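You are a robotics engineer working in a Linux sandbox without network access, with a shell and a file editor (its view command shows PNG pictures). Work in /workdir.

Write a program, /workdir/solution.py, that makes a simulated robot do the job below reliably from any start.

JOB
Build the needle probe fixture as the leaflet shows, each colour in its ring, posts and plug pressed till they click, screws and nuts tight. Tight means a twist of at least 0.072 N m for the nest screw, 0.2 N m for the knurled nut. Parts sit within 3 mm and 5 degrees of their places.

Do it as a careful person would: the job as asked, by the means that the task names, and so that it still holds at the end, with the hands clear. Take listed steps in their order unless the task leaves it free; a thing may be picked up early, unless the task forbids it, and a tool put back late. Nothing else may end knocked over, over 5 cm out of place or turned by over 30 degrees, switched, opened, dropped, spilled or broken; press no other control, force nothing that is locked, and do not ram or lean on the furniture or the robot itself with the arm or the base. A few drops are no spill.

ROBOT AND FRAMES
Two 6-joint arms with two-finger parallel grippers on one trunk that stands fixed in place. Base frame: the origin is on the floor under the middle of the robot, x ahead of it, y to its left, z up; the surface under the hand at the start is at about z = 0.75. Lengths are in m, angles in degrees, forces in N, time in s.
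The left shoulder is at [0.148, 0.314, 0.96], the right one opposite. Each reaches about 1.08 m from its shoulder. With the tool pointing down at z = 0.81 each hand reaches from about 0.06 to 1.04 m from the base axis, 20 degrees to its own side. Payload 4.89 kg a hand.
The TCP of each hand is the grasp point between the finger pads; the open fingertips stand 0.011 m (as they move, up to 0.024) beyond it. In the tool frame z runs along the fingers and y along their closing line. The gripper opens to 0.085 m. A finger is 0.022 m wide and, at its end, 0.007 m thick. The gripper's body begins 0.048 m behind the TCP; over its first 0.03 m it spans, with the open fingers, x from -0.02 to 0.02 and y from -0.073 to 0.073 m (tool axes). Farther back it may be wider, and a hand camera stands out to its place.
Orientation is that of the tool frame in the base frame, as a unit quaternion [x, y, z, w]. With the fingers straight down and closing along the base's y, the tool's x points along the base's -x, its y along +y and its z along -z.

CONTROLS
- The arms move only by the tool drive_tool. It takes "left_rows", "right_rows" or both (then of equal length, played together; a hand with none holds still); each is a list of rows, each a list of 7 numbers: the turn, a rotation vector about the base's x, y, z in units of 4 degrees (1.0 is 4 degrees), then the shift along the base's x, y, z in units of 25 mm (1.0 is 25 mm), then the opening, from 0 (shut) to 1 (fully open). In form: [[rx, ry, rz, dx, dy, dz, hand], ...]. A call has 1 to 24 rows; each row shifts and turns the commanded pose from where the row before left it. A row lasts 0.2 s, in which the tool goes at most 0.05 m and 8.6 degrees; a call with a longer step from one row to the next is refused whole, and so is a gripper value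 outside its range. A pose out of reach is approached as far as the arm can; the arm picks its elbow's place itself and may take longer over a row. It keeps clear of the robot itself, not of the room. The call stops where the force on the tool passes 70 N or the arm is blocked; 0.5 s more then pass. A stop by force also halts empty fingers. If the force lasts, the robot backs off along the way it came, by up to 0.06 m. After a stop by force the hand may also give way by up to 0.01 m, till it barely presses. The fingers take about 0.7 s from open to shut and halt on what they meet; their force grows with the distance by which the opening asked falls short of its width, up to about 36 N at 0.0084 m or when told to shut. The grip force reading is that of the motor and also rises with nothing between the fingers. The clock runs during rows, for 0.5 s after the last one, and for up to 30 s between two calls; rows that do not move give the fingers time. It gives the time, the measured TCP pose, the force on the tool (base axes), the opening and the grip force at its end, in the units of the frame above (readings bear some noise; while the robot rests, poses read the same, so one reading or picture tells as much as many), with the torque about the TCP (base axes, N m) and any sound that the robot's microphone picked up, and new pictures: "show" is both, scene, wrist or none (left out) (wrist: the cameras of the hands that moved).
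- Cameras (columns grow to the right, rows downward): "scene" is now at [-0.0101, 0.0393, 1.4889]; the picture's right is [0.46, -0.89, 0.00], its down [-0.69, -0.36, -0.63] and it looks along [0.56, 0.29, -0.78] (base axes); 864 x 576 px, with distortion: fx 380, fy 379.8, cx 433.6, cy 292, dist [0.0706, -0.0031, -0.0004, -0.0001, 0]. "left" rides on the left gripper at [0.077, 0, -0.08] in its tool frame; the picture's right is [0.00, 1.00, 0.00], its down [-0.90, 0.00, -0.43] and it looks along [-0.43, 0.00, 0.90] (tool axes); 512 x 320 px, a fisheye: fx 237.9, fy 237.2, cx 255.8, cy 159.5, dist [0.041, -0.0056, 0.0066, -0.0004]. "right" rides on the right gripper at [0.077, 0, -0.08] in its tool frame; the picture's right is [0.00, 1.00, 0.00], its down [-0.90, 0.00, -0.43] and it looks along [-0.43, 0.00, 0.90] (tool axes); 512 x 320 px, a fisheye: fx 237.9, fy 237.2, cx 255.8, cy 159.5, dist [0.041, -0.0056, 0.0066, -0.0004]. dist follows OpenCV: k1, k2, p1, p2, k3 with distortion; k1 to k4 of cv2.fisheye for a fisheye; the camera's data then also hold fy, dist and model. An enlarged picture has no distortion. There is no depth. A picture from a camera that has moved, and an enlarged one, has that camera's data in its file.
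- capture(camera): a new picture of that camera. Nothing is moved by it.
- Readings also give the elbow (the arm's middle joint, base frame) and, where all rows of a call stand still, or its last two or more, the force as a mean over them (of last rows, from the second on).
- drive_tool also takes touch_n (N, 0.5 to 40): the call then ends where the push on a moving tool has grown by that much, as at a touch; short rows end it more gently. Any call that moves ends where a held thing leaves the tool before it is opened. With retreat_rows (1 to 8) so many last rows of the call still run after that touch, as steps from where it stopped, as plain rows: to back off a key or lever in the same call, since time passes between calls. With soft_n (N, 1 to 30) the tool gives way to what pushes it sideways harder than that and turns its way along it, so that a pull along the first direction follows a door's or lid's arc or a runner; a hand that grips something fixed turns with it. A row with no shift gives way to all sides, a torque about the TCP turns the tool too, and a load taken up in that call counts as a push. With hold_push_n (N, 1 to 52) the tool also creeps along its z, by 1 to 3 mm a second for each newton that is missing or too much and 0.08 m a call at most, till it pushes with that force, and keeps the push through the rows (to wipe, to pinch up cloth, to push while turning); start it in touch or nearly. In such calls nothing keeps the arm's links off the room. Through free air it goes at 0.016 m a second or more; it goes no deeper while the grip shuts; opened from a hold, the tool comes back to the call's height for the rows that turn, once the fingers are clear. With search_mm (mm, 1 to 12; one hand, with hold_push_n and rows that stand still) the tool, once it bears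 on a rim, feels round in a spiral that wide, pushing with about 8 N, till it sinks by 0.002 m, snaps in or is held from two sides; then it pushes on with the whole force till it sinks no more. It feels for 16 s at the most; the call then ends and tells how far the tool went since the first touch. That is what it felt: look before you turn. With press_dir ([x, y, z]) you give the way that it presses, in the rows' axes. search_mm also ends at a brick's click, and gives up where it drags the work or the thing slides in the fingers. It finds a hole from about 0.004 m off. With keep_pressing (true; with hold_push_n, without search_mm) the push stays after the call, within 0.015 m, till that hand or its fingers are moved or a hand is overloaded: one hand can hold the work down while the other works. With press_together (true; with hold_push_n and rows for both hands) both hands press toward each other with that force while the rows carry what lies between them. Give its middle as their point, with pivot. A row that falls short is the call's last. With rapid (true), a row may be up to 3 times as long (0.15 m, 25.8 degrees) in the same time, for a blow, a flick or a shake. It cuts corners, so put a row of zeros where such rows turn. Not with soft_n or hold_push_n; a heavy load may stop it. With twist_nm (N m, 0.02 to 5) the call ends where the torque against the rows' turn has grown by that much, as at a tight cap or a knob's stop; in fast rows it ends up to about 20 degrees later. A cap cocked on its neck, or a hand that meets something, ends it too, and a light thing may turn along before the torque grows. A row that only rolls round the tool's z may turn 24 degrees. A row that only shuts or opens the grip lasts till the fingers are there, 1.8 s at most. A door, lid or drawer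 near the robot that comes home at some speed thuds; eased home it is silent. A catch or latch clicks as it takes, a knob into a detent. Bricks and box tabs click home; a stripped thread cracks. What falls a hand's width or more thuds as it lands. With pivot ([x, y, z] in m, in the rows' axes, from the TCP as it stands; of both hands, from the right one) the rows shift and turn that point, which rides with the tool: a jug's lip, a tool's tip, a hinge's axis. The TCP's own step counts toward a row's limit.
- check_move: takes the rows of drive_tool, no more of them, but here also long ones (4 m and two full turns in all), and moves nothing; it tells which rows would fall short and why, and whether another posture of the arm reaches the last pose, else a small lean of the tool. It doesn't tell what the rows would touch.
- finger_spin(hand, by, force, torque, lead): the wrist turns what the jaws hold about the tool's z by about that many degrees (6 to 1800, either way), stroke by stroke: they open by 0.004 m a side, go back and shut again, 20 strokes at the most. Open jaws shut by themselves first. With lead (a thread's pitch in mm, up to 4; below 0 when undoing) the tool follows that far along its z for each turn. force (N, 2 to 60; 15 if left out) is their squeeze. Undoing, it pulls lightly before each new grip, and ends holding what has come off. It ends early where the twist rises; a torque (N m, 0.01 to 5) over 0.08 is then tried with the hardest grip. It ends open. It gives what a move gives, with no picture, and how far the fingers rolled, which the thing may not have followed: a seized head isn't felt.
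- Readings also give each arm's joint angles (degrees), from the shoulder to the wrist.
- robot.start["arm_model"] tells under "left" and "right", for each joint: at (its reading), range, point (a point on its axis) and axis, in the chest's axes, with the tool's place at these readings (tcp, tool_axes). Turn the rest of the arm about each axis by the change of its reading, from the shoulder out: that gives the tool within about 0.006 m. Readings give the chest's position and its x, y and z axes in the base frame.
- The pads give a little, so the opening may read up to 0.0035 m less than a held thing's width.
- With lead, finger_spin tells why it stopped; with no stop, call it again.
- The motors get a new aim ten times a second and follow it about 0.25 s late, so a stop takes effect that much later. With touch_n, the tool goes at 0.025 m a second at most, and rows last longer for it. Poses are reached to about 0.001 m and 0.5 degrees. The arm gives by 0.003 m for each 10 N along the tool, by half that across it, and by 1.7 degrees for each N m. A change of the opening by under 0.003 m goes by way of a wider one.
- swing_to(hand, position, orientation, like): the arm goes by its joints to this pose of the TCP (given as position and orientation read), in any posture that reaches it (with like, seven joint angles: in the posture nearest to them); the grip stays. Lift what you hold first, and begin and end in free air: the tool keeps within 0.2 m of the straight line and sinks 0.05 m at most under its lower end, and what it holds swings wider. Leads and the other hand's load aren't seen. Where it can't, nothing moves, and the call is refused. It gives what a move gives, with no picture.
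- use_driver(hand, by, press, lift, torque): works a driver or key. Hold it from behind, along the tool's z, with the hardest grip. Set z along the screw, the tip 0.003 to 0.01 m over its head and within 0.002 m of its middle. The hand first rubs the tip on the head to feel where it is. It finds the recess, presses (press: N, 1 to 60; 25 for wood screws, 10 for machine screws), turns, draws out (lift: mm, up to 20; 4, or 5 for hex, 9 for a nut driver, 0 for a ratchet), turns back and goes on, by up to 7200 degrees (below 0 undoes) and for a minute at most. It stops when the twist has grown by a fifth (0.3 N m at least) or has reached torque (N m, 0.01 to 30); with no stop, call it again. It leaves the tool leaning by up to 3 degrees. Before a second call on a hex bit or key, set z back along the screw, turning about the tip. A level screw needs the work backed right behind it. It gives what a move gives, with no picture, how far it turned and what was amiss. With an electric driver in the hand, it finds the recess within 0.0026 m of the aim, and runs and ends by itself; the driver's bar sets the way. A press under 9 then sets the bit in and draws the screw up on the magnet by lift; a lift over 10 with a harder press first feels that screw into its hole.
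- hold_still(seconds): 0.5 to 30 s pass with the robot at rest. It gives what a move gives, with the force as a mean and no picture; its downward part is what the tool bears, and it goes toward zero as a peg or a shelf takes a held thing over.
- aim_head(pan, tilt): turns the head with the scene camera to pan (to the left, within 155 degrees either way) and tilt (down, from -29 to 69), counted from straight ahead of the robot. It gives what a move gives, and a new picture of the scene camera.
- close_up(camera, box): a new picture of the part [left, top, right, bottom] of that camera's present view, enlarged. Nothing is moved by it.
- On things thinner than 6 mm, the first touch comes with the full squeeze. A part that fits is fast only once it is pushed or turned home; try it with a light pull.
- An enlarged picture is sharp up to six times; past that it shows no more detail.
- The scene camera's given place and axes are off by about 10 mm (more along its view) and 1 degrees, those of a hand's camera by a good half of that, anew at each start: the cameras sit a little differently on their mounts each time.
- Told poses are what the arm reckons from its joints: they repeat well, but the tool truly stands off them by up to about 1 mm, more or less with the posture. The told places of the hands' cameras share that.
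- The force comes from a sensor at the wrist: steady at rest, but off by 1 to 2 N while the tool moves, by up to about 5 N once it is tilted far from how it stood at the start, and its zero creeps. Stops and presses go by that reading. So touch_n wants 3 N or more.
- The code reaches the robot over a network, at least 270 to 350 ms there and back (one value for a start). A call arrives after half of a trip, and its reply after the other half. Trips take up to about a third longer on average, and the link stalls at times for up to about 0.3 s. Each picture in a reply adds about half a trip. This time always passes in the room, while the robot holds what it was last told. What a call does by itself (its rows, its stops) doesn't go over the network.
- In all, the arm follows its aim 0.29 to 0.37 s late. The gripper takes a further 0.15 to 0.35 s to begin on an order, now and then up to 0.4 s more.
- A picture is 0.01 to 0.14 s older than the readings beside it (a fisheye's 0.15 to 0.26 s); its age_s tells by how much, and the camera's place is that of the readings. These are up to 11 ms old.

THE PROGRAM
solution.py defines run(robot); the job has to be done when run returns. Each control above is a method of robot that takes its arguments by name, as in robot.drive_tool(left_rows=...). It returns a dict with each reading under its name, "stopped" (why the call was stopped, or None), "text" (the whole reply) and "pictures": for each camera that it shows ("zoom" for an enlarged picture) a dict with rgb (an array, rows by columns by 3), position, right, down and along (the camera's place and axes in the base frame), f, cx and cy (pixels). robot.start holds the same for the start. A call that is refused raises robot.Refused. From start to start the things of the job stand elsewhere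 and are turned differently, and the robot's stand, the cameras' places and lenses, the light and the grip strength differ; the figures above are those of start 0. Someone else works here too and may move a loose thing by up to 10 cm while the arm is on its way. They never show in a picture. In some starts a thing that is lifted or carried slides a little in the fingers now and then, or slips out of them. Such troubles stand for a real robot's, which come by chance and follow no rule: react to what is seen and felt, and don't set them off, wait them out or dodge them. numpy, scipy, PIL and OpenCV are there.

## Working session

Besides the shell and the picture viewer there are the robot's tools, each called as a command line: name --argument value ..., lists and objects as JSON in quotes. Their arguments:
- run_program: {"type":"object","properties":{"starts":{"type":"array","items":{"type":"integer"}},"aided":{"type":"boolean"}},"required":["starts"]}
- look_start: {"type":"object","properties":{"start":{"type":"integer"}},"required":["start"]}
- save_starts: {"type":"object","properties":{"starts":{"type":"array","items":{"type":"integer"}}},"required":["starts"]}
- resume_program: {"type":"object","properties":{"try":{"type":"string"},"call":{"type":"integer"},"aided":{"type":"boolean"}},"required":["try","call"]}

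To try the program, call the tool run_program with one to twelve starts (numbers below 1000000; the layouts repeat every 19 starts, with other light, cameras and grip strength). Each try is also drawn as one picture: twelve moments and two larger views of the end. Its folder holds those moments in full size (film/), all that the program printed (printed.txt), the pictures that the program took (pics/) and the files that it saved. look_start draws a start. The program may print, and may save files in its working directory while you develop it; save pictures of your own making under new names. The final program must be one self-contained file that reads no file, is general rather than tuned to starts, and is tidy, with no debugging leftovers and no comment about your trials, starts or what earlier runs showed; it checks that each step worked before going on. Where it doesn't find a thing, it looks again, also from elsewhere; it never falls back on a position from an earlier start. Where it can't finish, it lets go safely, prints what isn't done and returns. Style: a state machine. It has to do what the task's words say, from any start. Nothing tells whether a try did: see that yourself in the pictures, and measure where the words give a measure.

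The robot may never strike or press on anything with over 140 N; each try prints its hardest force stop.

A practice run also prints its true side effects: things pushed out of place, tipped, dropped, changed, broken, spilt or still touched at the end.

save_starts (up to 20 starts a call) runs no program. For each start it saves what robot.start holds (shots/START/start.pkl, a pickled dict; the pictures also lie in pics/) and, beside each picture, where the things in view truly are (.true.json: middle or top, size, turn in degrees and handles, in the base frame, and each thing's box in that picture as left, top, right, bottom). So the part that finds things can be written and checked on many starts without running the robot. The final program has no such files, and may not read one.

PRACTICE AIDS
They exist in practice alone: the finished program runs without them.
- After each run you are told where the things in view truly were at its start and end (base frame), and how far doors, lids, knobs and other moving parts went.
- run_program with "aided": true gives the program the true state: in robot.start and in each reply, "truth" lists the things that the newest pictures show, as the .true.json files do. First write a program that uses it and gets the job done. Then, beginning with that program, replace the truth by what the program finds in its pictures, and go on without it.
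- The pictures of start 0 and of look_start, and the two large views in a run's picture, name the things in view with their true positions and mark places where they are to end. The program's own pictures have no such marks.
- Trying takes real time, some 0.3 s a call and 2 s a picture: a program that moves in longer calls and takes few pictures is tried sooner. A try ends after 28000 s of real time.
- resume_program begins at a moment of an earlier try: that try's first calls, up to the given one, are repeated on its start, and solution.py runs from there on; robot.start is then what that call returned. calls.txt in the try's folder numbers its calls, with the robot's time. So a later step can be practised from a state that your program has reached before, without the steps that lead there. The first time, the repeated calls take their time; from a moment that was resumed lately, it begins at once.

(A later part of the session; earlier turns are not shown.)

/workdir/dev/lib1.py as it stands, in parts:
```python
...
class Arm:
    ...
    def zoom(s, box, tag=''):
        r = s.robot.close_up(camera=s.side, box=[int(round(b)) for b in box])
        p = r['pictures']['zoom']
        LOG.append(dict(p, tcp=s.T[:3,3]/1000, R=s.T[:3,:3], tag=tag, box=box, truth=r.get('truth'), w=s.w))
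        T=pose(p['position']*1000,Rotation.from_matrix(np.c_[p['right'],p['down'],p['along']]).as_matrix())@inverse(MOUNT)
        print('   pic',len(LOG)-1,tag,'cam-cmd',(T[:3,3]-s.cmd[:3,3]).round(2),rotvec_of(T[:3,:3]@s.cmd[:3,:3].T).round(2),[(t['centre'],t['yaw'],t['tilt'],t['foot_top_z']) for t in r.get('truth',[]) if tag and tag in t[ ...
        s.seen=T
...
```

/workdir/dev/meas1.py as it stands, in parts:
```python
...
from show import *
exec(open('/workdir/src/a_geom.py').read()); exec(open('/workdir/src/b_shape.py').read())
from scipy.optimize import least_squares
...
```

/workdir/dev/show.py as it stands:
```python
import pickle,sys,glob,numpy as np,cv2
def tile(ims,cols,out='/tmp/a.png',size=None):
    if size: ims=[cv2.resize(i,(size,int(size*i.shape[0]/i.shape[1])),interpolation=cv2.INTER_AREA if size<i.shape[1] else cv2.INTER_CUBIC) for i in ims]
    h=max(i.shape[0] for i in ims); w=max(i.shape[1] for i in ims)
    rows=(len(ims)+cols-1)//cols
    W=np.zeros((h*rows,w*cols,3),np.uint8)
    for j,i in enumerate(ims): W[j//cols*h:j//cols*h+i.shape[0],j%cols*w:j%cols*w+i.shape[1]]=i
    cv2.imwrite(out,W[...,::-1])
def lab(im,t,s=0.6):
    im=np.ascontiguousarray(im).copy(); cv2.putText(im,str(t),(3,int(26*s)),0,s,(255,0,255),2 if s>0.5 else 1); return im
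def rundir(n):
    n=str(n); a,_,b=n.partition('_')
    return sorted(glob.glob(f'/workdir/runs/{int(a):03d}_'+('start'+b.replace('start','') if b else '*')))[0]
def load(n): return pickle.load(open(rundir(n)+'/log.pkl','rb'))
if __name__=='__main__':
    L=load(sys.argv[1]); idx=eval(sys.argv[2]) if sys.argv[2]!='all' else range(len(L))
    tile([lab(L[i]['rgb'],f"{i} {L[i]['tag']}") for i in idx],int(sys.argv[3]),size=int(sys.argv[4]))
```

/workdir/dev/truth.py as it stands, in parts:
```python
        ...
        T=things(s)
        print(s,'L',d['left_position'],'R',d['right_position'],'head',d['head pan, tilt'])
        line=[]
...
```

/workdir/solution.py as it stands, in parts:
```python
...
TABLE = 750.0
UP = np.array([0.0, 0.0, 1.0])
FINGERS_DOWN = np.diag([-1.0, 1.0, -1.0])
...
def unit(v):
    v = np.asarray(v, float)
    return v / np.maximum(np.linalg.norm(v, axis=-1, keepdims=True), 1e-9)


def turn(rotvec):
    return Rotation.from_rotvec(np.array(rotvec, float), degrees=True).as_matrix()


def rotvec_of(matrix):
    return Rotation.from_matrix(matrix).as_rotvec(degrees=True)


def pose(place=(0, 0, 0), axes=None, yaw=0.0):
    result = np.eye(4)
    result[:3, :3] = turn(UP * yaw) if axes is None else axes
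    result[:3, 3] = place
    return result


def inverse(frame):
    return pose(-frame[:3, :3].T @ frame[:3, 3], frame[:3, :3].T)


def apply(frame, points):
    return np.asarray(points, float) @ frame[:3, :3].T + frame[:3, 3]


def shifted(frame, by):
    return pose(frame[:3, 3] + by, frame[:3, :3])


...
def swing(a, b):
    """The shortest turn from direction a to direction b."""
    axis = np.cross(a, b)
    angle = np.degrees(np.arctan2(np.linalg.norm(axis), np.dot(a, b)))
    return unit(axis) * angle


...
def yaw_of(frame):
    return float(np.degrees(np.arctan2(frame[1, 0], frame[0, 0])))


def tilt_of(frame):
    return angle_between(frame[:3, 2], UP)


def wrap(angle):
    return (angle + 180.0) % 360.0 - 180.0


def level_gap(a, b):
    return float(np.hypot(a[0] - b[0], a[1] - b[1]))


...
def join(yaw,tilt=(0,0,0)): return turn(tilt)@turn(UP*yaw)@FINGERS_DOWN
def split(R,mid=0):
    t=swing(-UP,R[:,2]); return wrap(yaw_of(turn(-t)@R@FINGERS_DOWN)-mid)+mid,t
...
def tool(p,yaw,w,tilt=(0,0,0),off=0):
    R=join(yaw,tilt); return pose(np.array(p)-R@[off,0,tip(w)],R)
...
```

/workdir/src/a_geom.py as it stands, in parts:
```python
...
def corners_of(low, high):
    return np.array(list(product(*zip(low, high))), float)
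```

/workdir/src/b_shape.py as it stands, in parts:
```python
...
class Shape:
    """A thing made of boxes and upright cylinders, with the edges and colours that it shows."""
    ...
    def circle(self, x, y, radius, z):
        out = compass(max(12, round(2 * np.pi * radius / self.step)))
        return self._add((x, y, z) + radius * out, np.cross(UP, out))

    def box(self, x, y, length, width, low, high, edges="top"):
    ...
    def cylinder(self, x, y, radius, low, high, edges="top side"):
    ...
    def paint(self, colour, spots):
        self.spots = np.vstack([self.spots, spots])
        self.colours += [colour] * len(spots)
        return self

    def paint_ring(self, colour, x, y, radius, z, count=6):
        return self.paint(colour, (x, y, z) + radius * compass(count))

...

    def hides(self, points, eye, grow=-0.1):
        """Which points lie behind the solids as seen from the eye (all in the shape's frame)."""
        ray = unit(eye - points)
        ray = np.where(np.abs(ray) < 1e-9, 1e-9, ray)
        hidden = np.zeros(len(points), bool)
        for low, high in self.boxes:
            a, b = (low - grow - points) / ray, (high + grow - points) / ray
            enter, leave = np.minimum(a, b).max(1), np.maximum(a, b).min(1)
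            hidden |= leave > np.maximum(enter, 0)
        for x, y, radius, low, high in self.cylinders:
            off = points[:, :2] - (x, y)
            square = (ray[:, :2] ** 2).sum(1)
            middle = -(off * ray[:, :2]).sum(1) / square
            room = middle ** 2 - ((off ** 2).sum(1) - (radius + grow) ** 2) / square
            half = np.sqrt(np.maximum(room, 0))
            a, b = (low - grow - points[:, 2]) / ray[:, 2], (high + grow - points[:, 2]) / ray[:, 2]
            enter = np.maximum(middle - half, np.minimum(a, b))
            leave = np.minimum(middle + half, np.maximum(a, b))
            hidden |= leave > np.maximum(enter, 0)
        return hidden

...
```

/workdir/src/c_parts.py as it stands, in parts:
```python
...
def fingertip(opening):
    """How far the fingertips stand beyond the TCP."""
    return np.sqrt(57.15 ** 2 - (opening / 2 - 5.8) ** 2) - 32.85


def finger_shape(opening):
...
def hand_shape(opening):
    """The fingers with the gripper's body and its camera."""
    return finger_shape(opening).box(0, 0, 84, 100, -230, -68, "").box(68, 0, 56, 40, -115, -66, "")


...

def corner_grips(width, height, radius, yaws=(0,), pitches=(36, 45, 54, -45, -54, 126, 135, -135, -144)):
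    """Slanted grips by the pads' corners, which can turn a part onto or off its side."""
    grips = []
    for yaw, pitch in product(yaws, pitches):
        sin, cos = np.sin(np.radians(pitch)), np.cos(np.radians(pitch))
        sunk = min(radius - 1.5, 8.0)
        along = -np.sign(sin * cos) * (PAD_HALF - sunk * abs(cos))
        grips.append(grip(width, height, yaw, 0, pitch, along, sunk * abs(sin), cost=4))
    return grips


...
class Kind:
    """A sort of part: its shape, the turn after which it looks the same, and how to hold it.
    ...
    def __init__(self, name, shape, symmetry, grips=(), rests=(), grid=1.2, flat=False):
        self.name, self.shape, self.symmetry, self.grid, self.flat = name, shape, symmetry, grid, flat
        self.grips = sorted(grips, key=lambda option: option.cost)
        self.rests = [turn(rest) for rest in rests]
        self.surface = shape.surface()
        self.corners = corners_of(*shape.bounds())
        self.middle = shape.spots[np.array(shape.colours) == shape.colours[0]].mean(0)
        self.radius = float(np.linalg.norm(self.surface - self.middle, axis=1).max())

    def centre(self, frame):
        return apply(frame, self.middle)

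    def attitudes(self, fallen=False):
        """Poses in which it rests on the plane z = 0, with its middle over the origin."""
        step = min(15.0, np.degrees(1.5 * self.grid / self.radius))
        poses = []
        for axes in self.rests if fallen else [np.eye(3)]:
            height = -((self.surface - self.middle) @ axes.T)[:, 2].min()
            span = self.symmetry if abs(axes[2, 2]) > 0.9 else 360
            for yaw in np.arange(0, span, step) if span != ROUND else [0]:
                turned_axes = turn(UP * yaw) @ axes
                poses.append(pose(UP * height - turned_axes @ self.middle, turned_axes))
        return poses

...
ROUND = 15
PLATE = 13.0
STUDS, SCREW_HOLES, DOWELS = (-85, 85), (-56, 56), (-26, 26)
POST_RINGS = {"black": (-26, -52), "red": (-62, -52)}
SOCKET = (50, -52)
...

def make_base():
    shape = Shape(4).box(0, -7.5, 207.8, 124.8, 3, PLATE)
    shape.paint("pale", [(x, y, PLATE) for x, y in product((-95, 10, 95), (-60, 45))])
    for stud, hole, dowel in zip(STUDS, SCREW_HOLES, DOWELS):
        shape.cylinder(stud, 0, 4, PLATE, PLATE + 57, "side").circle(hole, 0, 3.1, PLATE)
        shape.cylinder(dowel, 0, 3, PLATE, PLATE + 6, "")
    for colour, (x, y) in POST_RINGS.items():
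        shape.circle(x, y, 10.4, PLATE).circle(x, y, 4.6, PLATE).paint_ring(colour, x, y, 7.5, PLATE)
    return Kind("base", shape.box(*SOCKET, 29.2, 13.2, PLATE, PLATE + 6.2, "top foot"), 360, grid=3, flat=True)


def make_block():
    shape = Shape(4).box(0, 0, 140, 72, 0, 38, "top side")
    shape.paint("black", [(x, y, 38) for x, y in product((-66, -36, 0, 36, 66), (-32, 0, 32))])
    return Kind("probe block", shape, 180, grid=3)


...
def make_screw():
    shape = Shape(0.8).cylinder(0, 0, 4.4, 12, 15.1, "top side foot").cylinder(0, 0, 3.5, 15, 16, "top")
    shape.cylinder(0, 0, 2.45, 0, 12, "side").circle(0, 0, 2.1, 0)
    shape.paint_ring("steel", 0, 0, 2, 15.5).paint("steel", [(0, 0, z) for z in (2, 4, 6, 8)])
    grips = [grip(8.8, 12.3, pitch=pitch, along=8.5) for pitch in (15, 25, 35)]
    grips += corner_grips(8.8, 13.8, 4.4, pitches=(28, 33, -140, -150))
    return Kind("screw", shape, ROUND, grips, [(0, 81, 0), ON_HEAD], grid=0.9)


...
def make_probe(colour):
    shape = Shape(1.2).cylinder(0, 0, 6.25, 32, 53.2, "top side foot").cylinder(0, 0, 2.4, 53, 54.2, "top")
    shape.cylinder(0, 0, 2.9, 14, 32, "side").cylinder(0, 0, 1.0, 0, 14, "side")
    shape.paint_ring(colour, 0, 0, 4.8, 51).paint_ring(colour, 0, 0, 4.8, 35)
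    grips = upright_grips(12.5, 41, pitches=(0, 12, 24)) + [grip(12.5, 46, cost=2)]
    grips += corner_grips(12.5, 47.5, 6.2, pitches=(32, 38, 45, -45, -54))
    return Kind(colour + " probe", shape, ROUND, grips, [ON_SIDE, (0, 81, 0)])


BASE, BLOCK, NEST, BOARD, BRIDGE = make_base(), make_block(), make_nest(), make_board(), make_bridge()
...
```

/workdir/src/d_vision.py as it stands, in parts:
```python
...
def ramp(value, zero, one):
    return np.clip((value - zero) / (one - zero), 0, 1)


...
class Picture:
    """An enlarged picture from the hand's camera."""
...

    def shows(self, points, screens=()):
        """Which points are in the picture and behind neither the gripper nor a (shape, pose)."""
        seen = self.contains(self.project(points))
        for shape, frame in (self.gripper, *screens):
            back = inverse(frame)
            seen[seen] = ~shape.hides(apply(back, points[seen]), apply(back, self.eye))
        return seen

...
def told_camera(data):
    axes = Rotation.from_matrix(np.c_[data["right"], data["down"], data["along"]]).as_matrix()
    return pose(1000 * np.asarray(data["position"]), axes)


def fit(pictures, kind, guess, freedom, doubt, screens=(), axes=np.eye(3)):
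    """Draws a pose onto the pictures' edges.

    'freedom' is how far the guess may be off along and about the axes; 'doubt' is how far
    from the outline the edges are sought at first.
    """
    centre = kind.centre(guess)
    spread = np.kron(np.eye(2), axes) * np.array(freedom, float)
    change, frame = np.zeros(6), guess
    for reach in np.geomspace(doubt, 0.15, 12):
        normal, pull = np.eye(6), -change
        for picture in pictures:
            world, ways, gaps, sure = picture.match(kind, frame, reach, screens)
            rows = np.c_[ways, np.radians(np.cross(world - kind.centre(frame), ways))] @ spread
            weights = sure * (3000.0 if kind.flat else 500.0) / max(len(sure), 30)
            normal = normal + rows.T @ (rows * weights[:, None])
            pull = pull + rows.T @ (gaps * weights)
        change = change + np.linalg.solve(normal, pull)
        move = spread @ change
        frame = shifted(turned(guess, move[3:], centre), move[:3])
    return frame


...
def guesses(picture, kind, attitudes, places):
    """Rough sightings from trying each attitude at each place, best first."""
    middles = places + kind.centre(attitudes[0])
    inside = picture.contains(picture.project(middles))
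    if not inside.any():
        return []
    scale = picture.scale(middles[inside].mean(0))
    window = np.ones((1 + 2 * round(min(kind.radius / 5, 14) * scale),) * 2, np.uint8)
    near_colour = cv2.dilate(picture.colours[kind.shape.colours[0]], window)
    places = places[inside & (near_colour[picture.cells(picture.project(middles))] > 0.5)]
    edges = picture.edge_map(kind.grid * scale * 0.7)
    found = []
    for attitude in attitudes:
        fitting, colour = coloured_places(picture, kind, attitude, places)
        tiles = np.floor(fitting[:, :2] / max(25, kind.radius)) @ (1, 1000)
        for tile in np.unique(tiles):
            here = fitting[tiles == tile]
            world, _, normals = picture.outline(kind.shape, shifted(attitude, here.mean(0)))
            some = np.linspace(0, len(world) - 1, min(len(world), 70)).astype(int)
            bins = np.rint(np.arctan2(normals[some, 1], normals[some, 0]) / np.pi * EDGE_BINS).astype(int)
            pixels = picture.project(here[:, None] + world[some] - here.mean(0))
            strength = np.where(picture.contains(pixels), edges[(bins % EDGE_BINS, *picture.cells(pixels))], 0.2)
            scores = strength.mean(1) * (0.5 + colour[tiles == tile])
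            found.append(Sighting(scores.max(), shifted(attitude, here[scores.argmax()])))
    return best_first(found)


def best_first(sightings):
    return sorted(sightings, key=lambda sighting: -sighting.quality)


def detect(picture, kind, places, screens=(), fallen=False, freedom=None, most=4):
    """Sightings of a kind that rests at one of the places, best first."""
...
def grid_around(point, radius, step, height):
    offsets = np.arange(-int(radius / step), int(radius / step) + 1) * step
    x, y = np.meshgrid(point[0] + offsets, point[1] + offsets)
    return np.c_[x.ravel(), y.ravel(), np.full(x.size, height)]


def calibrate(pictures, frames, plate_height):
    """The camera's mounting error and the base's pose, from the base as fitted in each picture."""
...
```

```bash
cd /workdir; python3 - <<'E'
s=open('src/b_shape.py').read()
s=s.replace('''    def hides(self, points, eye, grow=-0.1):''','''    def distance(self, points):
        """How far each point is from the solids; below zero inside them."""
        beyond = [np.maximum(low - points, points - high) for low, high in self.boxes]
        for x, y, radius, low, high in self.cylinders:
            beyond.append(np.c_[np.linalg.norm(points[:, :2] - (x, y), axis=1) - radius,
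                                np.maximum(low - points[:, 2], points[:, 2] - high)])
        return np.min([np.linalg.norm(np.maximum(gaps, 0), axis=1) + np.minimum(gaps.max(1), 0)
                       for gaps in beyond], axis=0)

    def hides(self, points, eye, grow=-0.1):''')
open('src/b_shape.py','w').write(s)

s=open('src/c_parts.py').read()
s=s.replace('''        self.middle = shape.spots[np.array(shape.colours) == shape.colours[0]].mean(0)
        self.radius = float(np.linalg.norm(self.surface - self.middle, axis=1).max())
''','''        self.anchor = shape.spots[np.array(shape.colours) == shape.colours[0]].mean(0)
        self.middle = np.r_[self.corners.mean(0)[:2], self.anchor[2]]
        self.radius = float(np.linalg.norm(self.surface - self.middle, axis=1).max())
''')
s=s.replace('''with its middle over the origin."""''','''with its main colour over the origin."""''')
s=s.replace('''height = -((self.surface - self.middle) @ axes.T)[:, 2].min()''','''height = -((self.surface - self.anchor) @ axes.T)[:, 2].min()''')
s=s.replace('''poses.append(pose(UP * height - turned_axes @ self.middle, turned_axes))''','''poses.append(pose(UP * height - turned_axes @ self.anchor, turned_axes))''')
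old=s[s.index("def make_base():"):s.index("def make_block():")]
new='''def make_base():
    shape = Shape(4).box(0, -7.5, 207.8, 124.8, 0, PLATE).box(*SOCKET, 29.2, 13.2, PLATE, PLATE + 6.2, "top foot")
    for stud, hole, dowel in zip(STUDS, SCREW_HOLES, DOWELS):
        shape.cylinder(stud, 0, 4, PLATE, STUD_TOP - 1, "side").circle(hole, 0, 3.1, PLATE)
        shape.cylinder(dowel, 0, 3, PLATE, PLATE + 6, "")
    for colour, (x, y) in POST_RINGS.items():
        shape.circle(x, y, 10.4, PLATE).circle(x, y, 4.6, PLATE).paint_ring(colour, x, y, 7.5, PLATE, 4)
    shape.paint("pale", [(x, y, PLATE) for x, y in product((-95, 10, 95), (-60, 45))])
    return Kind("base", shape, 360, grid=3, flat=True)


'''
s=s.replace(old,new)
s=s.replace('PLATE = 13.0\n','PLATE, STUD_TOP = 13.0, 71.0\n')
s=s.replace('POST_RINGS = {"black": (-26, -52), "red": (-62, -52)}','POST_RINGS = {"red": (-62, -52), "black": (-26, -52)}')
s=s.replace("pitches=(36, 45, 54, -45, -54, 126, 135, -135, -144)","pitches=(36, 45, -45, -54, 90, -90, 126, 135, -135, -144)")
s=s.replace("along = -np.sign(sin * cos) *","along = -np.sign(round(sin * cos, 3)) *")
s=s.replace("pitches=(28, 33, -140, -150)","pitches=(28, 33, 81, -99, -140, -150)").replace("pitches=(32, 38, 45, -45, -54)","pitches=(32, 38, 45, -45, -54, 90, -90)")
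open('src/c_parts.py','w').write(s)

s=open('src/d_vision.py').read()
s=s.replace('''    def shows(self, points, screens=()):''','''    def shows(self, points, screens=(), grow=-0.1):''')
s=s.replace('''apply(back, self.eye))
        return seen''','''apply(back, self.eye), grow)
        return seen''')
s=s.replace("middles = places + kind.centre(attitudes[0])","middles = places + apply(attitudes[0], kind.anchor)")
open('src/d_vision.py','w').write(s)
E
cat > src/e_arm.py <<'E'
# ---------------------------------------------------------------- the arm

SHOULDER = np.array([60.0, 420.0, 960.0])
SIDE_OFFSET, WRIST_OFFSET, HAND_LENGTH, LONGEST_SPAN = 134.0, 100.0, 242.0, 800.0
CLEAR_HEIGHT = TABLE + 92
WIDE_OPEN = 85.0
HAND_CORNERS = np.vstack([corners_of(*box) for box in hand_shape(12).boxes])


class Dropped(Exception):
    """The held part has left the fingers."""


class Blocked(Exception):
    """A move through free air did not get to its end."""


def arm_posture(tool):
    """For a tool pose: the arm's bearing, the span of its long links and the height of their end."""
    wrist = tool[:3, 3] - HAND_LENGTH * tool[:3, 2] - SHOULDER
    bearing = np.arctan2(wrist[1], wrist[0]) + np.arcsin(min(SIDE_OFFSET / np.hypot(*wrist[:2]), 1))
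    ahead = np.array([np.cos(bearing), np.sin(bearing), 0])
    joint = wrist - WRIST_OFFSET * unit(np.cross(tool[:3, 2], np.cross(UP, ahead)))
    return np.degrees(bearing), np.hypot(joint @ ahead, joint[2]), joint[2] + SHOULDER[2]


def heading(tool):
    """The tool's roll, counted as the wrist has to turn for it, and its lean as a rotation vector."""
    lean, bearing = swing(-UP, tool[:3, 2]), arm_posture(tool)[0]
    return bearing + wrap(yaw_of(turn(-lean) @ tool[:3, :3] @ FINGERS_DOWN) - bearing), lean


def raised(tool, load=()):
    """The pose over this one at which the hand and its load are above all on the table."""
    lowest = apply(tool, np.vstack([HAND_CORNERS, *load]))[:, 2].min()
    return shifted(tool, UP * max(CLEAR_HEIGHT - lowest, 0))


def strain(tool):
    """How awkward a tool pose is for the arm; infinite if it is out of reach."""
    (bearing, _, height), (roll, lean) = arm_posture(tool), heading(tool)
    span = arm_posture(shifted(tool, UP * (CLEAR_HEIGHT - TABLE)))[1]
    if not 200 < span < LONGEST_SPAN or abs(roll - bearing) > 160 or height < TABLE + 145:
        return np.inf
    return abs(roll) / 90 + np.linalg.norm(lean) / 15 + 3 * ramp(span, LONGEST_SPAN - 25, LONGEST_SPAN)


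def path(start, end, step):
    """Poses from one to the other, a row apart."""
    (roll, lean), (end_roll, end_lean) = heading(start), heading(end)
    shift, angle = end[:3, 3] - start[:3, 3], abs(end_roll - roll) + np.linalg.norm(end_lean - lean)
    count = int(max(np.linalg.norm(shift) / step, angle / 8.3)) + 1
    return [pose(start[:3, 3] + part * shift,
                 turn(lean + part * (end_lean - lean)) @ turn(UP * (roll + part * (end_roll - roll))) @ FINGERS_DOWN)
            for part in np.arange(1, count + 1) / count]


class Arm:
    """The left arm. 'tool' is its measured pose and 'aim' the commanded one."""

    def __init__(self, robot):
        self.robot = robot
        self.load, self.load_width = (), None
        self.read(robot.start)
        self.aim, self.opening = self.tool, self.width
        self.lens = robot.start["pictures"]["left"]
        self.mount, self.mount_error = inverse(self.tool) @ told_camera(self.lens), np.eye(4)

    def read(self, reply):
        self.tool = pose(1000 * np.array(reply["left_position"]),
                         Rotation.from_quat(reply["left_orientation"]).as_matrix())
        self.width = 1000 * reply["left_width"]
        self.moment = np.array(reply["left_moment"])
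        self.stop, self.text = reply["stopped"] or "", reply["text"]
        DEV.reply(self, reply)  #dev
        if self.stop or "out of reach" in self.text:
            self.aim = self.tool
        if self.load_width and ("left the tool" in self.stop or self.width < self.load_width / 2):
            self.load, self.load_width = (), None
            raise Dropped

    def play(self, poses, openings=None, **options):
        """Runs through poses, one to a row; tells whether it was stopped on the way."""
        steps = list(zip(poses, openings or [self.opening] * len(poses)))
        for first in range(0, len(steps), 24):
            rows = []
            for target, self.opening in steps[first:first + 24]:
                rows.append([*rotvec_of(target[:3, :3] @ self.aim[:3, :3].T) / 4,
                             *(target[:3, 3] - self.aim[:3, 3]) / 25, min(self.opening / WIDE_OPEN, 1)])
                self.aim = target
            self.read(self.robot.drive_tool(left_rows=np.round(rows, 6).tolist(), **options))
            if self.stop:
                return True
        return False

    def move(self, *targets, step=40):
        """Moves through free air by way of the targets."""
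        poses = [self.aim]
        for target in targets:
            poses += path(poses[-1], target, step)
        if self.play(poses[1:]) or np.linalg.norm(self.tool[:3, 3] - poses[-1][:3, 3]) > 6:
            raise Blocked
        self.aim = self.tool

    def rise(self):
        if raised(self.aim, self.load)[2, 3] > self.aim[2, 3] + 3:
            self.move(raised(self.aim, self.load), step=12 if self.load_width else 20)

    def travel(self, target, lane):
        """Goes to the target, or over it if it is low; far moves and turns are made no farther out than the lane."""
        self.rise()
        ends = [self.aim, raised(target, self.load)]
        if level_gap(ends[0][:, 3], ends[1][:, 3]) > 50 or len(path(*ends, np.inf)) > 3:
            ends[1:1] = [shifted(end, (min(lane - end[0, 3], 0), 0, 0)) for end in ends]
        self.move(*(raised(stage, self.load) for leg in zip(ends, ends[1:]) for stage in path(*leg, 38)), step=49)

    def lower(self, stages, force):
        """Goes straight down by stages of (height, step) till it meets this force; tells whether it did."""
        poses = [self.aim]
        for height, step in stages:
            if height < poses[-1][2, 3]:
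                poses += path(poses[-1], shifted(poses[-1], UP * (height - poses[-1][2, 3])), step)
        return self.play(poses[1:], touch_n=force)

    def open_to(self, opening):
        self.load, self.load_width = (), None
        if abs(opening - self.opening) > 0.5:
            self.play([self.aim], [opening])

    def spin(self, **options):
        self.read(self.robot.finger_spin(hand="left", **options))
        self.aim, self.opening = self.tool, self.width

    def look(self, point, radius):
        """An enlarged picture of what lies within the radius of a point."""
        local = apply(inverse(self.tool @ self.mount @ self.mount_error), point)
        angle = np.arctan2(np.hypot(*local[:2]), local[2])
        outward = self.lens["f"] * angle * (1 + self.lens["dist"][0] * angle ** 2) * unit(local[:2])
        size = np.array(self.lens["rgb"].shape[1::-1])
        half = int(np.clip(self.lens["f"] * np.arctan2(radius, np.linalg.norm(local)), 43, size[1] / 2))
        middle = np.clip(np.rint(outward + (self.lens["cx"], self.lens["cy"])), half, size - half).astype(int)
        reply = self.robot.close_up(camera="left", box=np.r_[middle - half, middle + half].tolist())
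        DEV.picture(self, reply)  #dev
        return Picture(reply["pictures"]["zoom"], self.mount_error, (finger_shape(self.width), self.tool))

    def outlook(self, point, roll, distance):
        """A tool pose from which the camera sees the point aslant, out of the glare and past the fingers."""
        axes = turn(UP * roll) @ turn((0, -12, 0)) @ FINGERS_DOWN
        sight = turn(UP * roll) @ turn((0, -27, 0)) @ -UP
        return pose(point - distance * sight - axes @ self.mount[:3, 3], axes)


def park_right_arm(robot):
    """Takes the right hand up and out of the way; tells whether it got there."""
    here = 1000 * np.array(robot.start["right_position"])
    for target in ((min(here[0], 500), here[1], 1100), (400, -520, 1100)):
        count = int(np.linalg.norm(target - here) / 45) + 1
        row = [0.0, 0.0, 0.0, *((target - here) / count / 25).tolist(), 1.0]
        here = 1000 * np.array(robot.drive_tool(right_rows=[row] * count)["right_position"])
    return here[1] < -400


E
cat > dev/devlib.py <<'E'
import pickle, time, traceback
class Dev:
    def __init__(s): s.log=[]; s.tag=''; s.t=0; s.t0=time.time(); s.c0=time.process_time(); s.f=open('trace.txt','w'); s.n=0; s.truth=None; s.data={}; s.notes=[]
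    def say(s,*a,loud=False):
        with np.printoptions(suppress=True,precision=1,linewidth=200):
            line=f"{s.t:.0f} "+' '.join(f'{x:.2f}' if isinstance(x,float) else str(x) for x in a)
        s.f.write(line+'\n'); s.f.flush()
        if loud: s.notes.append(line)
    def reply(s,arm,r):
        s.t=r['time_s']; s.n+=1
        extra=[l for l in r['text'].split('\n') if l and not l.startswith(('left_','right_','chest','head','time_s','left joints','right joints'))] if s.n>1 else ''
        y,l=heading(arm.tool)
        s.say('     .',arm.tool[:3,3],f"y{y:.0f} l{np.linalg.norm(l):.0f} w{arm.width:.1f} g{r['left_grasp_force']} F{r['left_contact_force']} M{r['left_moment']}",' '.join(extra)[:260])
    def picture(s,arm,r):
        p=r['pictures']['zoom']; s.truth=r.get('truth')
        s.log.append(dict(p,rgb=None,tcp=arm.tool[:3,3]/1000,R=arm.tool[:3,:3],w=arm.width,tag=s.tag,truth=s.truth,err=arm.mount_error,t=s.t,
                          things=[(t.kind.name,t.pose,t.loose) for t in s.bench.things] if hasattr(s,'bench') else []))
        s.say('   pic',len(s.log)-1,s.tag)
    def add(s,**k): s.log[-1].update(k)
    def dump(s):
        pickle.dump(s.log,open('log.pkl','wb')); pickle.dump(s.data,open('data.pkl','wb'))
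        print('\n'.join(s.notes)[-2000:]); print(f'sim {s.t:.0f} real {time.time()-s.t0:.0f} cpu {time.process_time()-s.c0:.0f}')
DEV=Dev()
def off(a,b):
    "pose a relative to b: shift (base axes) and rotvec"
    return np.r_[a[:3,3]-b[:3,3],rotvec_of(a[:3,:3]@b[:3,:3].T)]
_run=run
def run(robot):
    try: _run(robot)
    except BaseException: DEV.say(traceback.format_exc()[-900:],loud=True)
    finally: DEV.dump()
E
cat > dev/build.py <<'E'
"""build.py [final] [extra dev files...]"""
import sys,glob,re
src=''.join(open(f).read() for f in sorted(glob.glob('/workdir/src/[a-z]_*.py')))
a=sys.argv[1:]
if a and a[0]=='final': src=''.join(l for l in src.splitlines(True) if not l.rstrip().endswith('#dev')).rstrip()+'\n'
else: src+='\n'+open('/workdir/dev/devlib.py').read()+''.join('\n'+open(f'/workdir/dev/{f}').read() for f in a)
compile(src,'solution.py','exec'); open('/workdir/solution.py','w').write(src); print(len(src.splitlines()),'lines')
E
cat > src/g_machine.py <<'E'
SURVEY_SPOTS = [(560, y, TABLE) for y in (745, 495, 245, -5)] + [(815, y, TABLE) for y in (-5, 245, 495, 745)]
def run(robot):
    arm=Arm(robot); park_right_arm(robot); P=[]
    DEV.tag='survey'
    for spot in SURVEY_SPOTS:
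        arm.travel(arm.outlook(np.array(spot),0,425),1000); P.append(arm.look(spot,205))
    F=[]
    for p in P:
        pl=grid_around(p.eye+[250,0,0],330,3,750); F+=detect(p,BASE,pl)
    base=best_first(F)[0].pose; DEV.say('base',best_first(F)[0].quality,base[:3,3],loud=True)
    V=[];Fr=[]; DEV.tag='cal'
    for roll in (100,0,-100):
        c=BASE.centre(base); arm.travel(arm.outlook(c,roll,250),1000); p=arm.look(c,150)
        f=detect(p,BASE,grid_around(apply(base,BASE.anchor),30,3,750))[0]; V.append(p); Fr.append(f.pose); DEV.say(f.quality,f.pose[:3,3],tilt_of(f.pose),loud=True)
    T=pose(apply(base,(0,30,PLATE+fingertip(0))),FINGERS_DOWN)
    arm.opening=0; arm.travel(T,1000); arm.lower([(TABLE+PLATE+fingertip(0)+10,10),(TABLE+PLATE,1.5)],5)
    z=arm.tool[2,3]-fingertip(0); arm.rise()
    err,b,res=calibrate(V,Fr,z)
    DEV.say('z',z-13,'err',off(err,np.eye(4)),'base',b[:3,3],yaw_of(b),'res',res,loud=True)
    DEV.data.update(err=err,base=b)
E
python3 dev/build.py
```

```text
924 lines
```

run_program --starts '[1,2,13,18]' --aided true

```text
start 1: the program ran to its end; ended at 74 s after 27 calls; force stops 0; side effects: none; picture: runs/010_start1/film.png
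truly, at the start (base frame, m): board nest middle [0.601, 0.415, 0.756], turned -34.0 degrees; target board middle [0.612, 0.632, 0.758], turned 90.0 degrees; probe bridge middle [0.724, 0.594, 0.763], turned -85.0 degrees; red needle probe middle [0.746, 0.163, 0.783], turned -107.0 degrees; yellow needle probe middle [0.695, 0.141, 0.783], turned -107.0 degrees; green needle probe middle [0.724, 0.094, 0.783], turned -107.0 degrees; white needle probe middle [0.716, 0.209, 0.783], turned -107.0 degrees; black needle probe middle [0.684, 0.106, 0.783], turned -107.0 degrees; green needle probe middle [0.756, 0.197, 0.783], turned -107.0 degrees; red needle probe middle [0.706, 0.175, 0.783], turned -107.0 degrees; yellow needle probe middle [0.735, 0.128, 0.783], turned -107.0 degrees; spacer sleeve middle [0.655, 0.512, 0.765], turned 171.0 degrees; spacer sleeve middle [0.871, 0.502, 0.765], turned 17.0 degrees; nest screw middle [0.624, 0.066, 0.758], turned 130.0 degrees; nest screw middle [0.859, 0.203, 0.758], turned 7.0 degrees; knurled nut middle [0.708, 0.002, 0.757], turned -75.0 degrees
truly, at the end (base frame, m): board nest middle [0.601, 0.415, 0.756], turned -34.0 degrees; target board middle [0.612, 0.632, 0.758], turned 90.0 degrees; probe bridge middle [0.724, 0.594, 0.763], turned -85.0 degrees; red needle probe middle [0.746, 0.163, 0.783], turned -107.0 degrees; yellow needle probe middle [0.695, 0.141, 0.783], turned -107.0 degrees; green needle probe middle [0.724, 0.094, 0.783], turned -107.0 degrees; white needle probe middle [0.716, 0.209, 0.783], turned -107.0 degrees; black needle probe middle [0.684, 0.106, 0.783], turned -107.0 degrees; green needle probe middle [0.756, 0.197, 0.783], turned -107.0 degrees; red needle probe middle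 [0.706, 0.175, 0.783], turned -107.0 degrees; yellow needle probe middle [0.735, 0.128, 0.783], turned -107.0 degrees; spacer sleeve middle [0.655, 0.512, 0.765], turned 171.0 degrees; spacer sleeve middle [0.871, 0.502, 0.765], turned 17.0 degrees; nest screw middle [0.624, 0.066, 0.758], turned 130.0 degrees; nest screw middle [0.859, 0.203, 0.758], turned 7.0 degrees; knurled nut middle [0.708, 0.002, 0.757], turned -75.0 degrees
29 base 0.83 [776.6 345.4 746.7]
49 0.75 [784.7 347.8 748.1] 0.79
55 0.84 [776.6 346.7 748.2] 0.71
60 0.81 [777.5 354.1 747.4] 0.59
74 z 749.60 err [-28.1   4.8   2.3  -0.3   9.8 -11.7] base [778.8 353.2 749.6] -75.12 res 0.21
sim 74 real 88 cpu 19

start 2: the program ran to its end; ended at 74 s after 27 calls; force stops 0; side effects: none; picture: runs/010_start2/film.png
truly, at the start (base frame, m): board nest middle [0.564, 0.444, 0.756], turned -119.0 degrees; target board middle [0.659, 0.811, 0.758], turned 131.0 degrees; probe bridge middle [0.872, 0.675, 0.766], turned 38.0 degrees; red needle probe middle [0.767, 0.108, 0.783], turned -92.0 degrees; yellow needle probe middle [0.724, 0.074, 0.783], turned -92.0 degrees; green needle probe middle [0.764, 0.036, 0.783], turned -92.0 degrees; white needle probe middle [0.726, 0.146, 0.783], turned -92.0 degrees; black needle probe middle [0.722, 0.038, 0.783], turned -92.0 degrees; green needle probe middle [0.768, 0.144, 0.783], turned -92.0 degrees; red needle probe middle [0.725, 0.11, 0.783], turned -92.0 degrees; yellow needle probe middle [0.766, 0.072, 0.783], turned -92.0 degrees; spacer sleeve middle [0.643, 0.212, 0.765], turned -111.0 degrees; spacer sleeve middle [0.644, 0.272, 0.765], turned 74.0 degrees; nest screw middle [0.65, 0.013, 0.758], turned 50.0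 degrees; nest screw middle [0.678, 0.323, 0.758], turned 55.0 degrees; knurled nut middle [0.961, 0.027, 0.757], turned -123.0 degrees
truly, at the end (base frame, m): board nest middle [0.564, 0.444, 0.756], turned -119.0 degrees; target board middle [0.659, 0.811, 0.758], turned 131.0 degrees; probe bridge middle [0.872, 0.675, 0.766], turned 38.0 degrees; red needle probe middle [0.767, 0.108, 0.783], turned -92.0 degrees; yellow needle probe middle [0.724, 0.074, 0.783], turned -92.0 degrees; green needle probe middle [0.764, 0.036, 0.783], turned -92.0 degrees; white needle probe middle [0.726, 0.146, 0.783], turned -92.0 degrees; black needle probe middle [0.722, 0.038, 0.783], turned -92.0 degrees; green needle probe middle [0.768, 0.144, 0.783], turned -92.0 degrees; red needle probe middle [0.725, 0.11, 0.783], turned -92.0 degrees; yellow needle probe middle [0.766, 0.072, 0.783], turned -92.0 degrees; spacer sleeve middle [0.643, 0.212, 0.765], turned -111.0 degrees; spacer sleeve middle [0.644, 0.272, 0.765], turned 74.0 degrees; nest screw middle [0.65, 0.013, 0.758], turned 50.0 degrees; nest screw middle [0.678, 0.323, 0.758], turned 55.0 degrees; knurled nut middle [0.961, 0.027, 0.757], turned -123.0 degrees
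31 base 0.80 [775.9 350.6 744.3]
49 0.73 [779.3 346.4 744.4] 0.58
54 0.81 [777.2 350.4 744.3] 0.73
60 0.77 [781.6 351.5 744.1] 0.50
74 z 749.50 err [ 0.7  2.7 -3.1 -0.6 -0.6  0.6] base [779.9 349.  749.5] -90.90 res 0.08
sim 74 real 86 cpu 17

start 13: the program ran to its end; ended at 74 s after 27 calls; force stops 0; side effects: none; picture: runs/010_start13/film.png
truly, at the start (base frame, m): board nest middle [0.498, 0.492, 0.756], turned 171.0 degrees; target board middle [0.538, 0.779, 0.765], turned 167.0 degrees; probe bridge middle [0.518, 0.485, 0.769], turned 99.0 degrees; red needle probe middle [0.631, 0.127, 0.783], turned -69.0 degrees; yellow needle probe middle [0.605, 0.078, 0.783], turned -69.0 degrees; green needle probe middle [0.657, 0.06, 0.783], turned -69.0 degrees; white needle probe middle [0.579, 0.146, 0.783], turned -69.0 degrees; black needle probe middle [0.617, 0.045, 0.783], turned -69.0 degrees; green needle probe middle [0.618, 0.161, 0.783], turned -69.0 degrees; red needle probe middle [0.592, 0.112, 0.783], turned -69.0 degrees; yellow needle probe middle [0.644, 0.093, 0.783], turned -69.0 degrees; spacer sleeve middle [0.802, 0.572, 0.765], turned -119.0 degrees; spacer sleeve middle [0.593, 0.542, 0.765], turned -27.0 degrees; knurled nut middle [0.888, 0.0, 0.757], turned 80.0 degrees; knurled nut middle [0.516, 0.305, 0.757], turned -32.0 degrees; red binding post middle [0.791, 0.354, 0.765], turned -148.0 degrees
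truly, at the end (base frame, m): board nest middle [0.498, 0.492, 0.756], turned 171.0 degrees; target board middle [0.538, 0.779, 0.765], turned 167.0 degrees; probe bridge middle [0.518, 0.485, 0.769], turned 99.0 degrees; red needle probe middle [0.631, 0.127, 0.783], turned -69.0 degrees; yellow needle probe middle [0.605, 0.078, 0.783], turned -69.0 degrees; green needle probe middle [0.657, 0.06, 0.783], turned -69.0 degrees; white needle probe middle [0.579, 0.146, 0.783], turned -69.0 degrees; black needle probe middle [0.617, 0.045, 0.783], turned -69.0 degrees; green needle probe middle [0.618, 0.161, 0.783], turned -69.0 degrees; red needle probe middle [0.592, 0.112, 0.783], turned -69.0 degrees; yellow needle probe middle [0.644, 0.093, 0.783], turned -69.0 degrees; spacer sleeve middle [0.802, 0.572, 0.765], turned -119.0 degrees; spacer sleeve middle [0.593, 0.542, 0.765], turned -27.0 degrees; nest screw middle [0.834, 0.361, 0.758], turned 120.0 degrees; knurled nut middle [0.888, 0.0, 0.757], turned 80.0 degrees; knurled nut middle [0.516, 0.305, 0.757], turned -32.0 degrees
31 base 0.78 [680.5 350.1 750.9]
49 0.79 [678.9 348.9 749.7] 0.50
54 0.83 [680.1 350.8 750. ] 0.28
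60 0.83 [681.5 349.1 749.4] 0.60
74 z 749.80 err [ 7.2  1.9  0.5  0.4 -2.8  4. ] base [680.1 348.8 749.8] -94.81 res 0.07
sim 74 real 84 cpu 16

start 18: the program ran to its end; ended at 74 s after 27 calls; force stops 0; side effects: none; picture: runs/010_start18/film.png
truly, at the start (base frame, m): board nest middle [0.464, 0.456, 0.756], turned -38.0 degrees; target board middle [0.446, 0.582, 0.758], turned -21.0 degrees; probe bridge middle [0.797, 0.657, 0.764], turned 163.0 degrees; red needle probe middle [0.653, 0.17, 0.783], turned -89.0 degrees; yellow needle probe middle [0.612, 0.133, 0.783], turned -89.0 degrees; green needle probe middle [0.654, 0.098, 0.783], turned -89.0 degrees; white needle probe middle [0.61, 0.205, 0.783], turned -89.0 degrees; black needle probe middle [0.612, 0.097, 0.783], turned -89.0 degrees; green needle probe middle [0.652, 0.206, 0.783], turned -89.0 degrees; red needle probe middle [0.611, 0.169, 0.783], turned -89.0 degrees; yellow needle probe middle [0.654, 0.134, 0.783], turned -89.0 degrees; spacer sleeve middle [0.837, 0.361, 0.765], turned -25.0 degrees; spacer sleeve middle [0.712, 0.794, 0.765], turned 23.0 degrees; knurled nut middle [0.595, -0.028, 0.757], turned 180.0 degrees; knurled nut middle [0.489, 0.016, 0.757], turned 12.0 degrees; red binding post middle [0.711, -0.002, 0.765], turned 65.0 degrees
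truly, at the end (base frame, m): board nest middle [0.464, 0.456, 0.756], turned -38.0 degrees; target board middle [0.446, 0.582, 0.758], turned -21.0 degrees; probe bridge middle [0.797, 0.657, 0.764], turned 163.0 degrees; red needle probe middle [0.653, 0.17, 0.783], turned -89.0 degrees; yellow needle probe middle [0.612, 0.133, 0.783], turned -89.0 degrees; green needle probe middle [0.654, 0.098, 0.783], turned -89.0 degrees; white needle probe middle [0.61, 0.205, 0.783], turned -89.0 degrees; black needle probe middle [0.612, 0.097, 0.783], turned -89.0 degrees; green needle probe middle [0.652, 0.206, 0.783], turned -89.0 degrees; red needle probe middle [0.611, 0.169, 0.783], turned -89.0 degrees; yellow needle probe middle [0.654, 0.134, 0.783], turned -89.0 degrees; spacer sleeve middle [0.837, 0.361, 0.765], turned -25.0 degrees; nest screw middle [0.559, 0.169, 0.758], turned 162.0 degrees; nest screw middle [0.56, 0.131, 0.758], turned -123.0 degrees; knurled nut middle [0.595, -0.028, 0.757], turned 180.0 degrees; knurled nut middle [0.489, 0.016, 0.757], turned 12.0 degrees
31 base 0.78 [678.6 352.5 738. ]
48 0.35 [675.7 342.5 742.1] 1.96
54 0.85 [679.2 353.2 737.9] 0.24
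60 0.54 [682.4 347.3 740.6] 4.79
74 z 749.00 err [-98.8 124.8  82.9   1.7  63.7 -84.4] base [673.9 362.4 749. ] 14.92 res 1.60
sim 74 real 83 cpu 16
```

```bash
cd /workdir/dev; python3 - <<'E'
s=open('show.py').read()
s=s.replace("def load(n): return pickle.load(open(rundir(n)+'/log.pkl','rb'))",
'''class Lazy(dict):
    def __getitem__(s,k):
        if k=='rgb' and dict.get(s,'rgb') is None: return cv2.imread(s['file'])[...,::-1].copy()
        return dict.__getitem__(s,k)
def load(n):
    d=rundir(n); L=pickle.load(open(d+'/log.pkl','rb')); F=sorted(glob.glob(d+'/pics/*zoom.png'),key=lambda f:int(f.split('/')[-1].split('_')[0]))
    return [Lazy(l,file=F[i] if i<len(F) else None) for i,l in enumerate(L)]
def data(n): return pickle.load(open(rundir(n)+'/data.pkl','rb'))''')
open('show.py','w').write(s)
E
python3 - <<'E'
from show import *
A=load('10_1');B=load('10_13')
print(len(A),A[-1]['file'])
o=[4,5,6,7,3,2,1,0]
tile([L[i]['rgb'][::-1,::-1] for L in (A,B) for i in (7,6,5,4,0,1,2,3)],4,size=400)
E
```

```text
11 /workdir/runs/010_start1/pics/031_zoom.png
```

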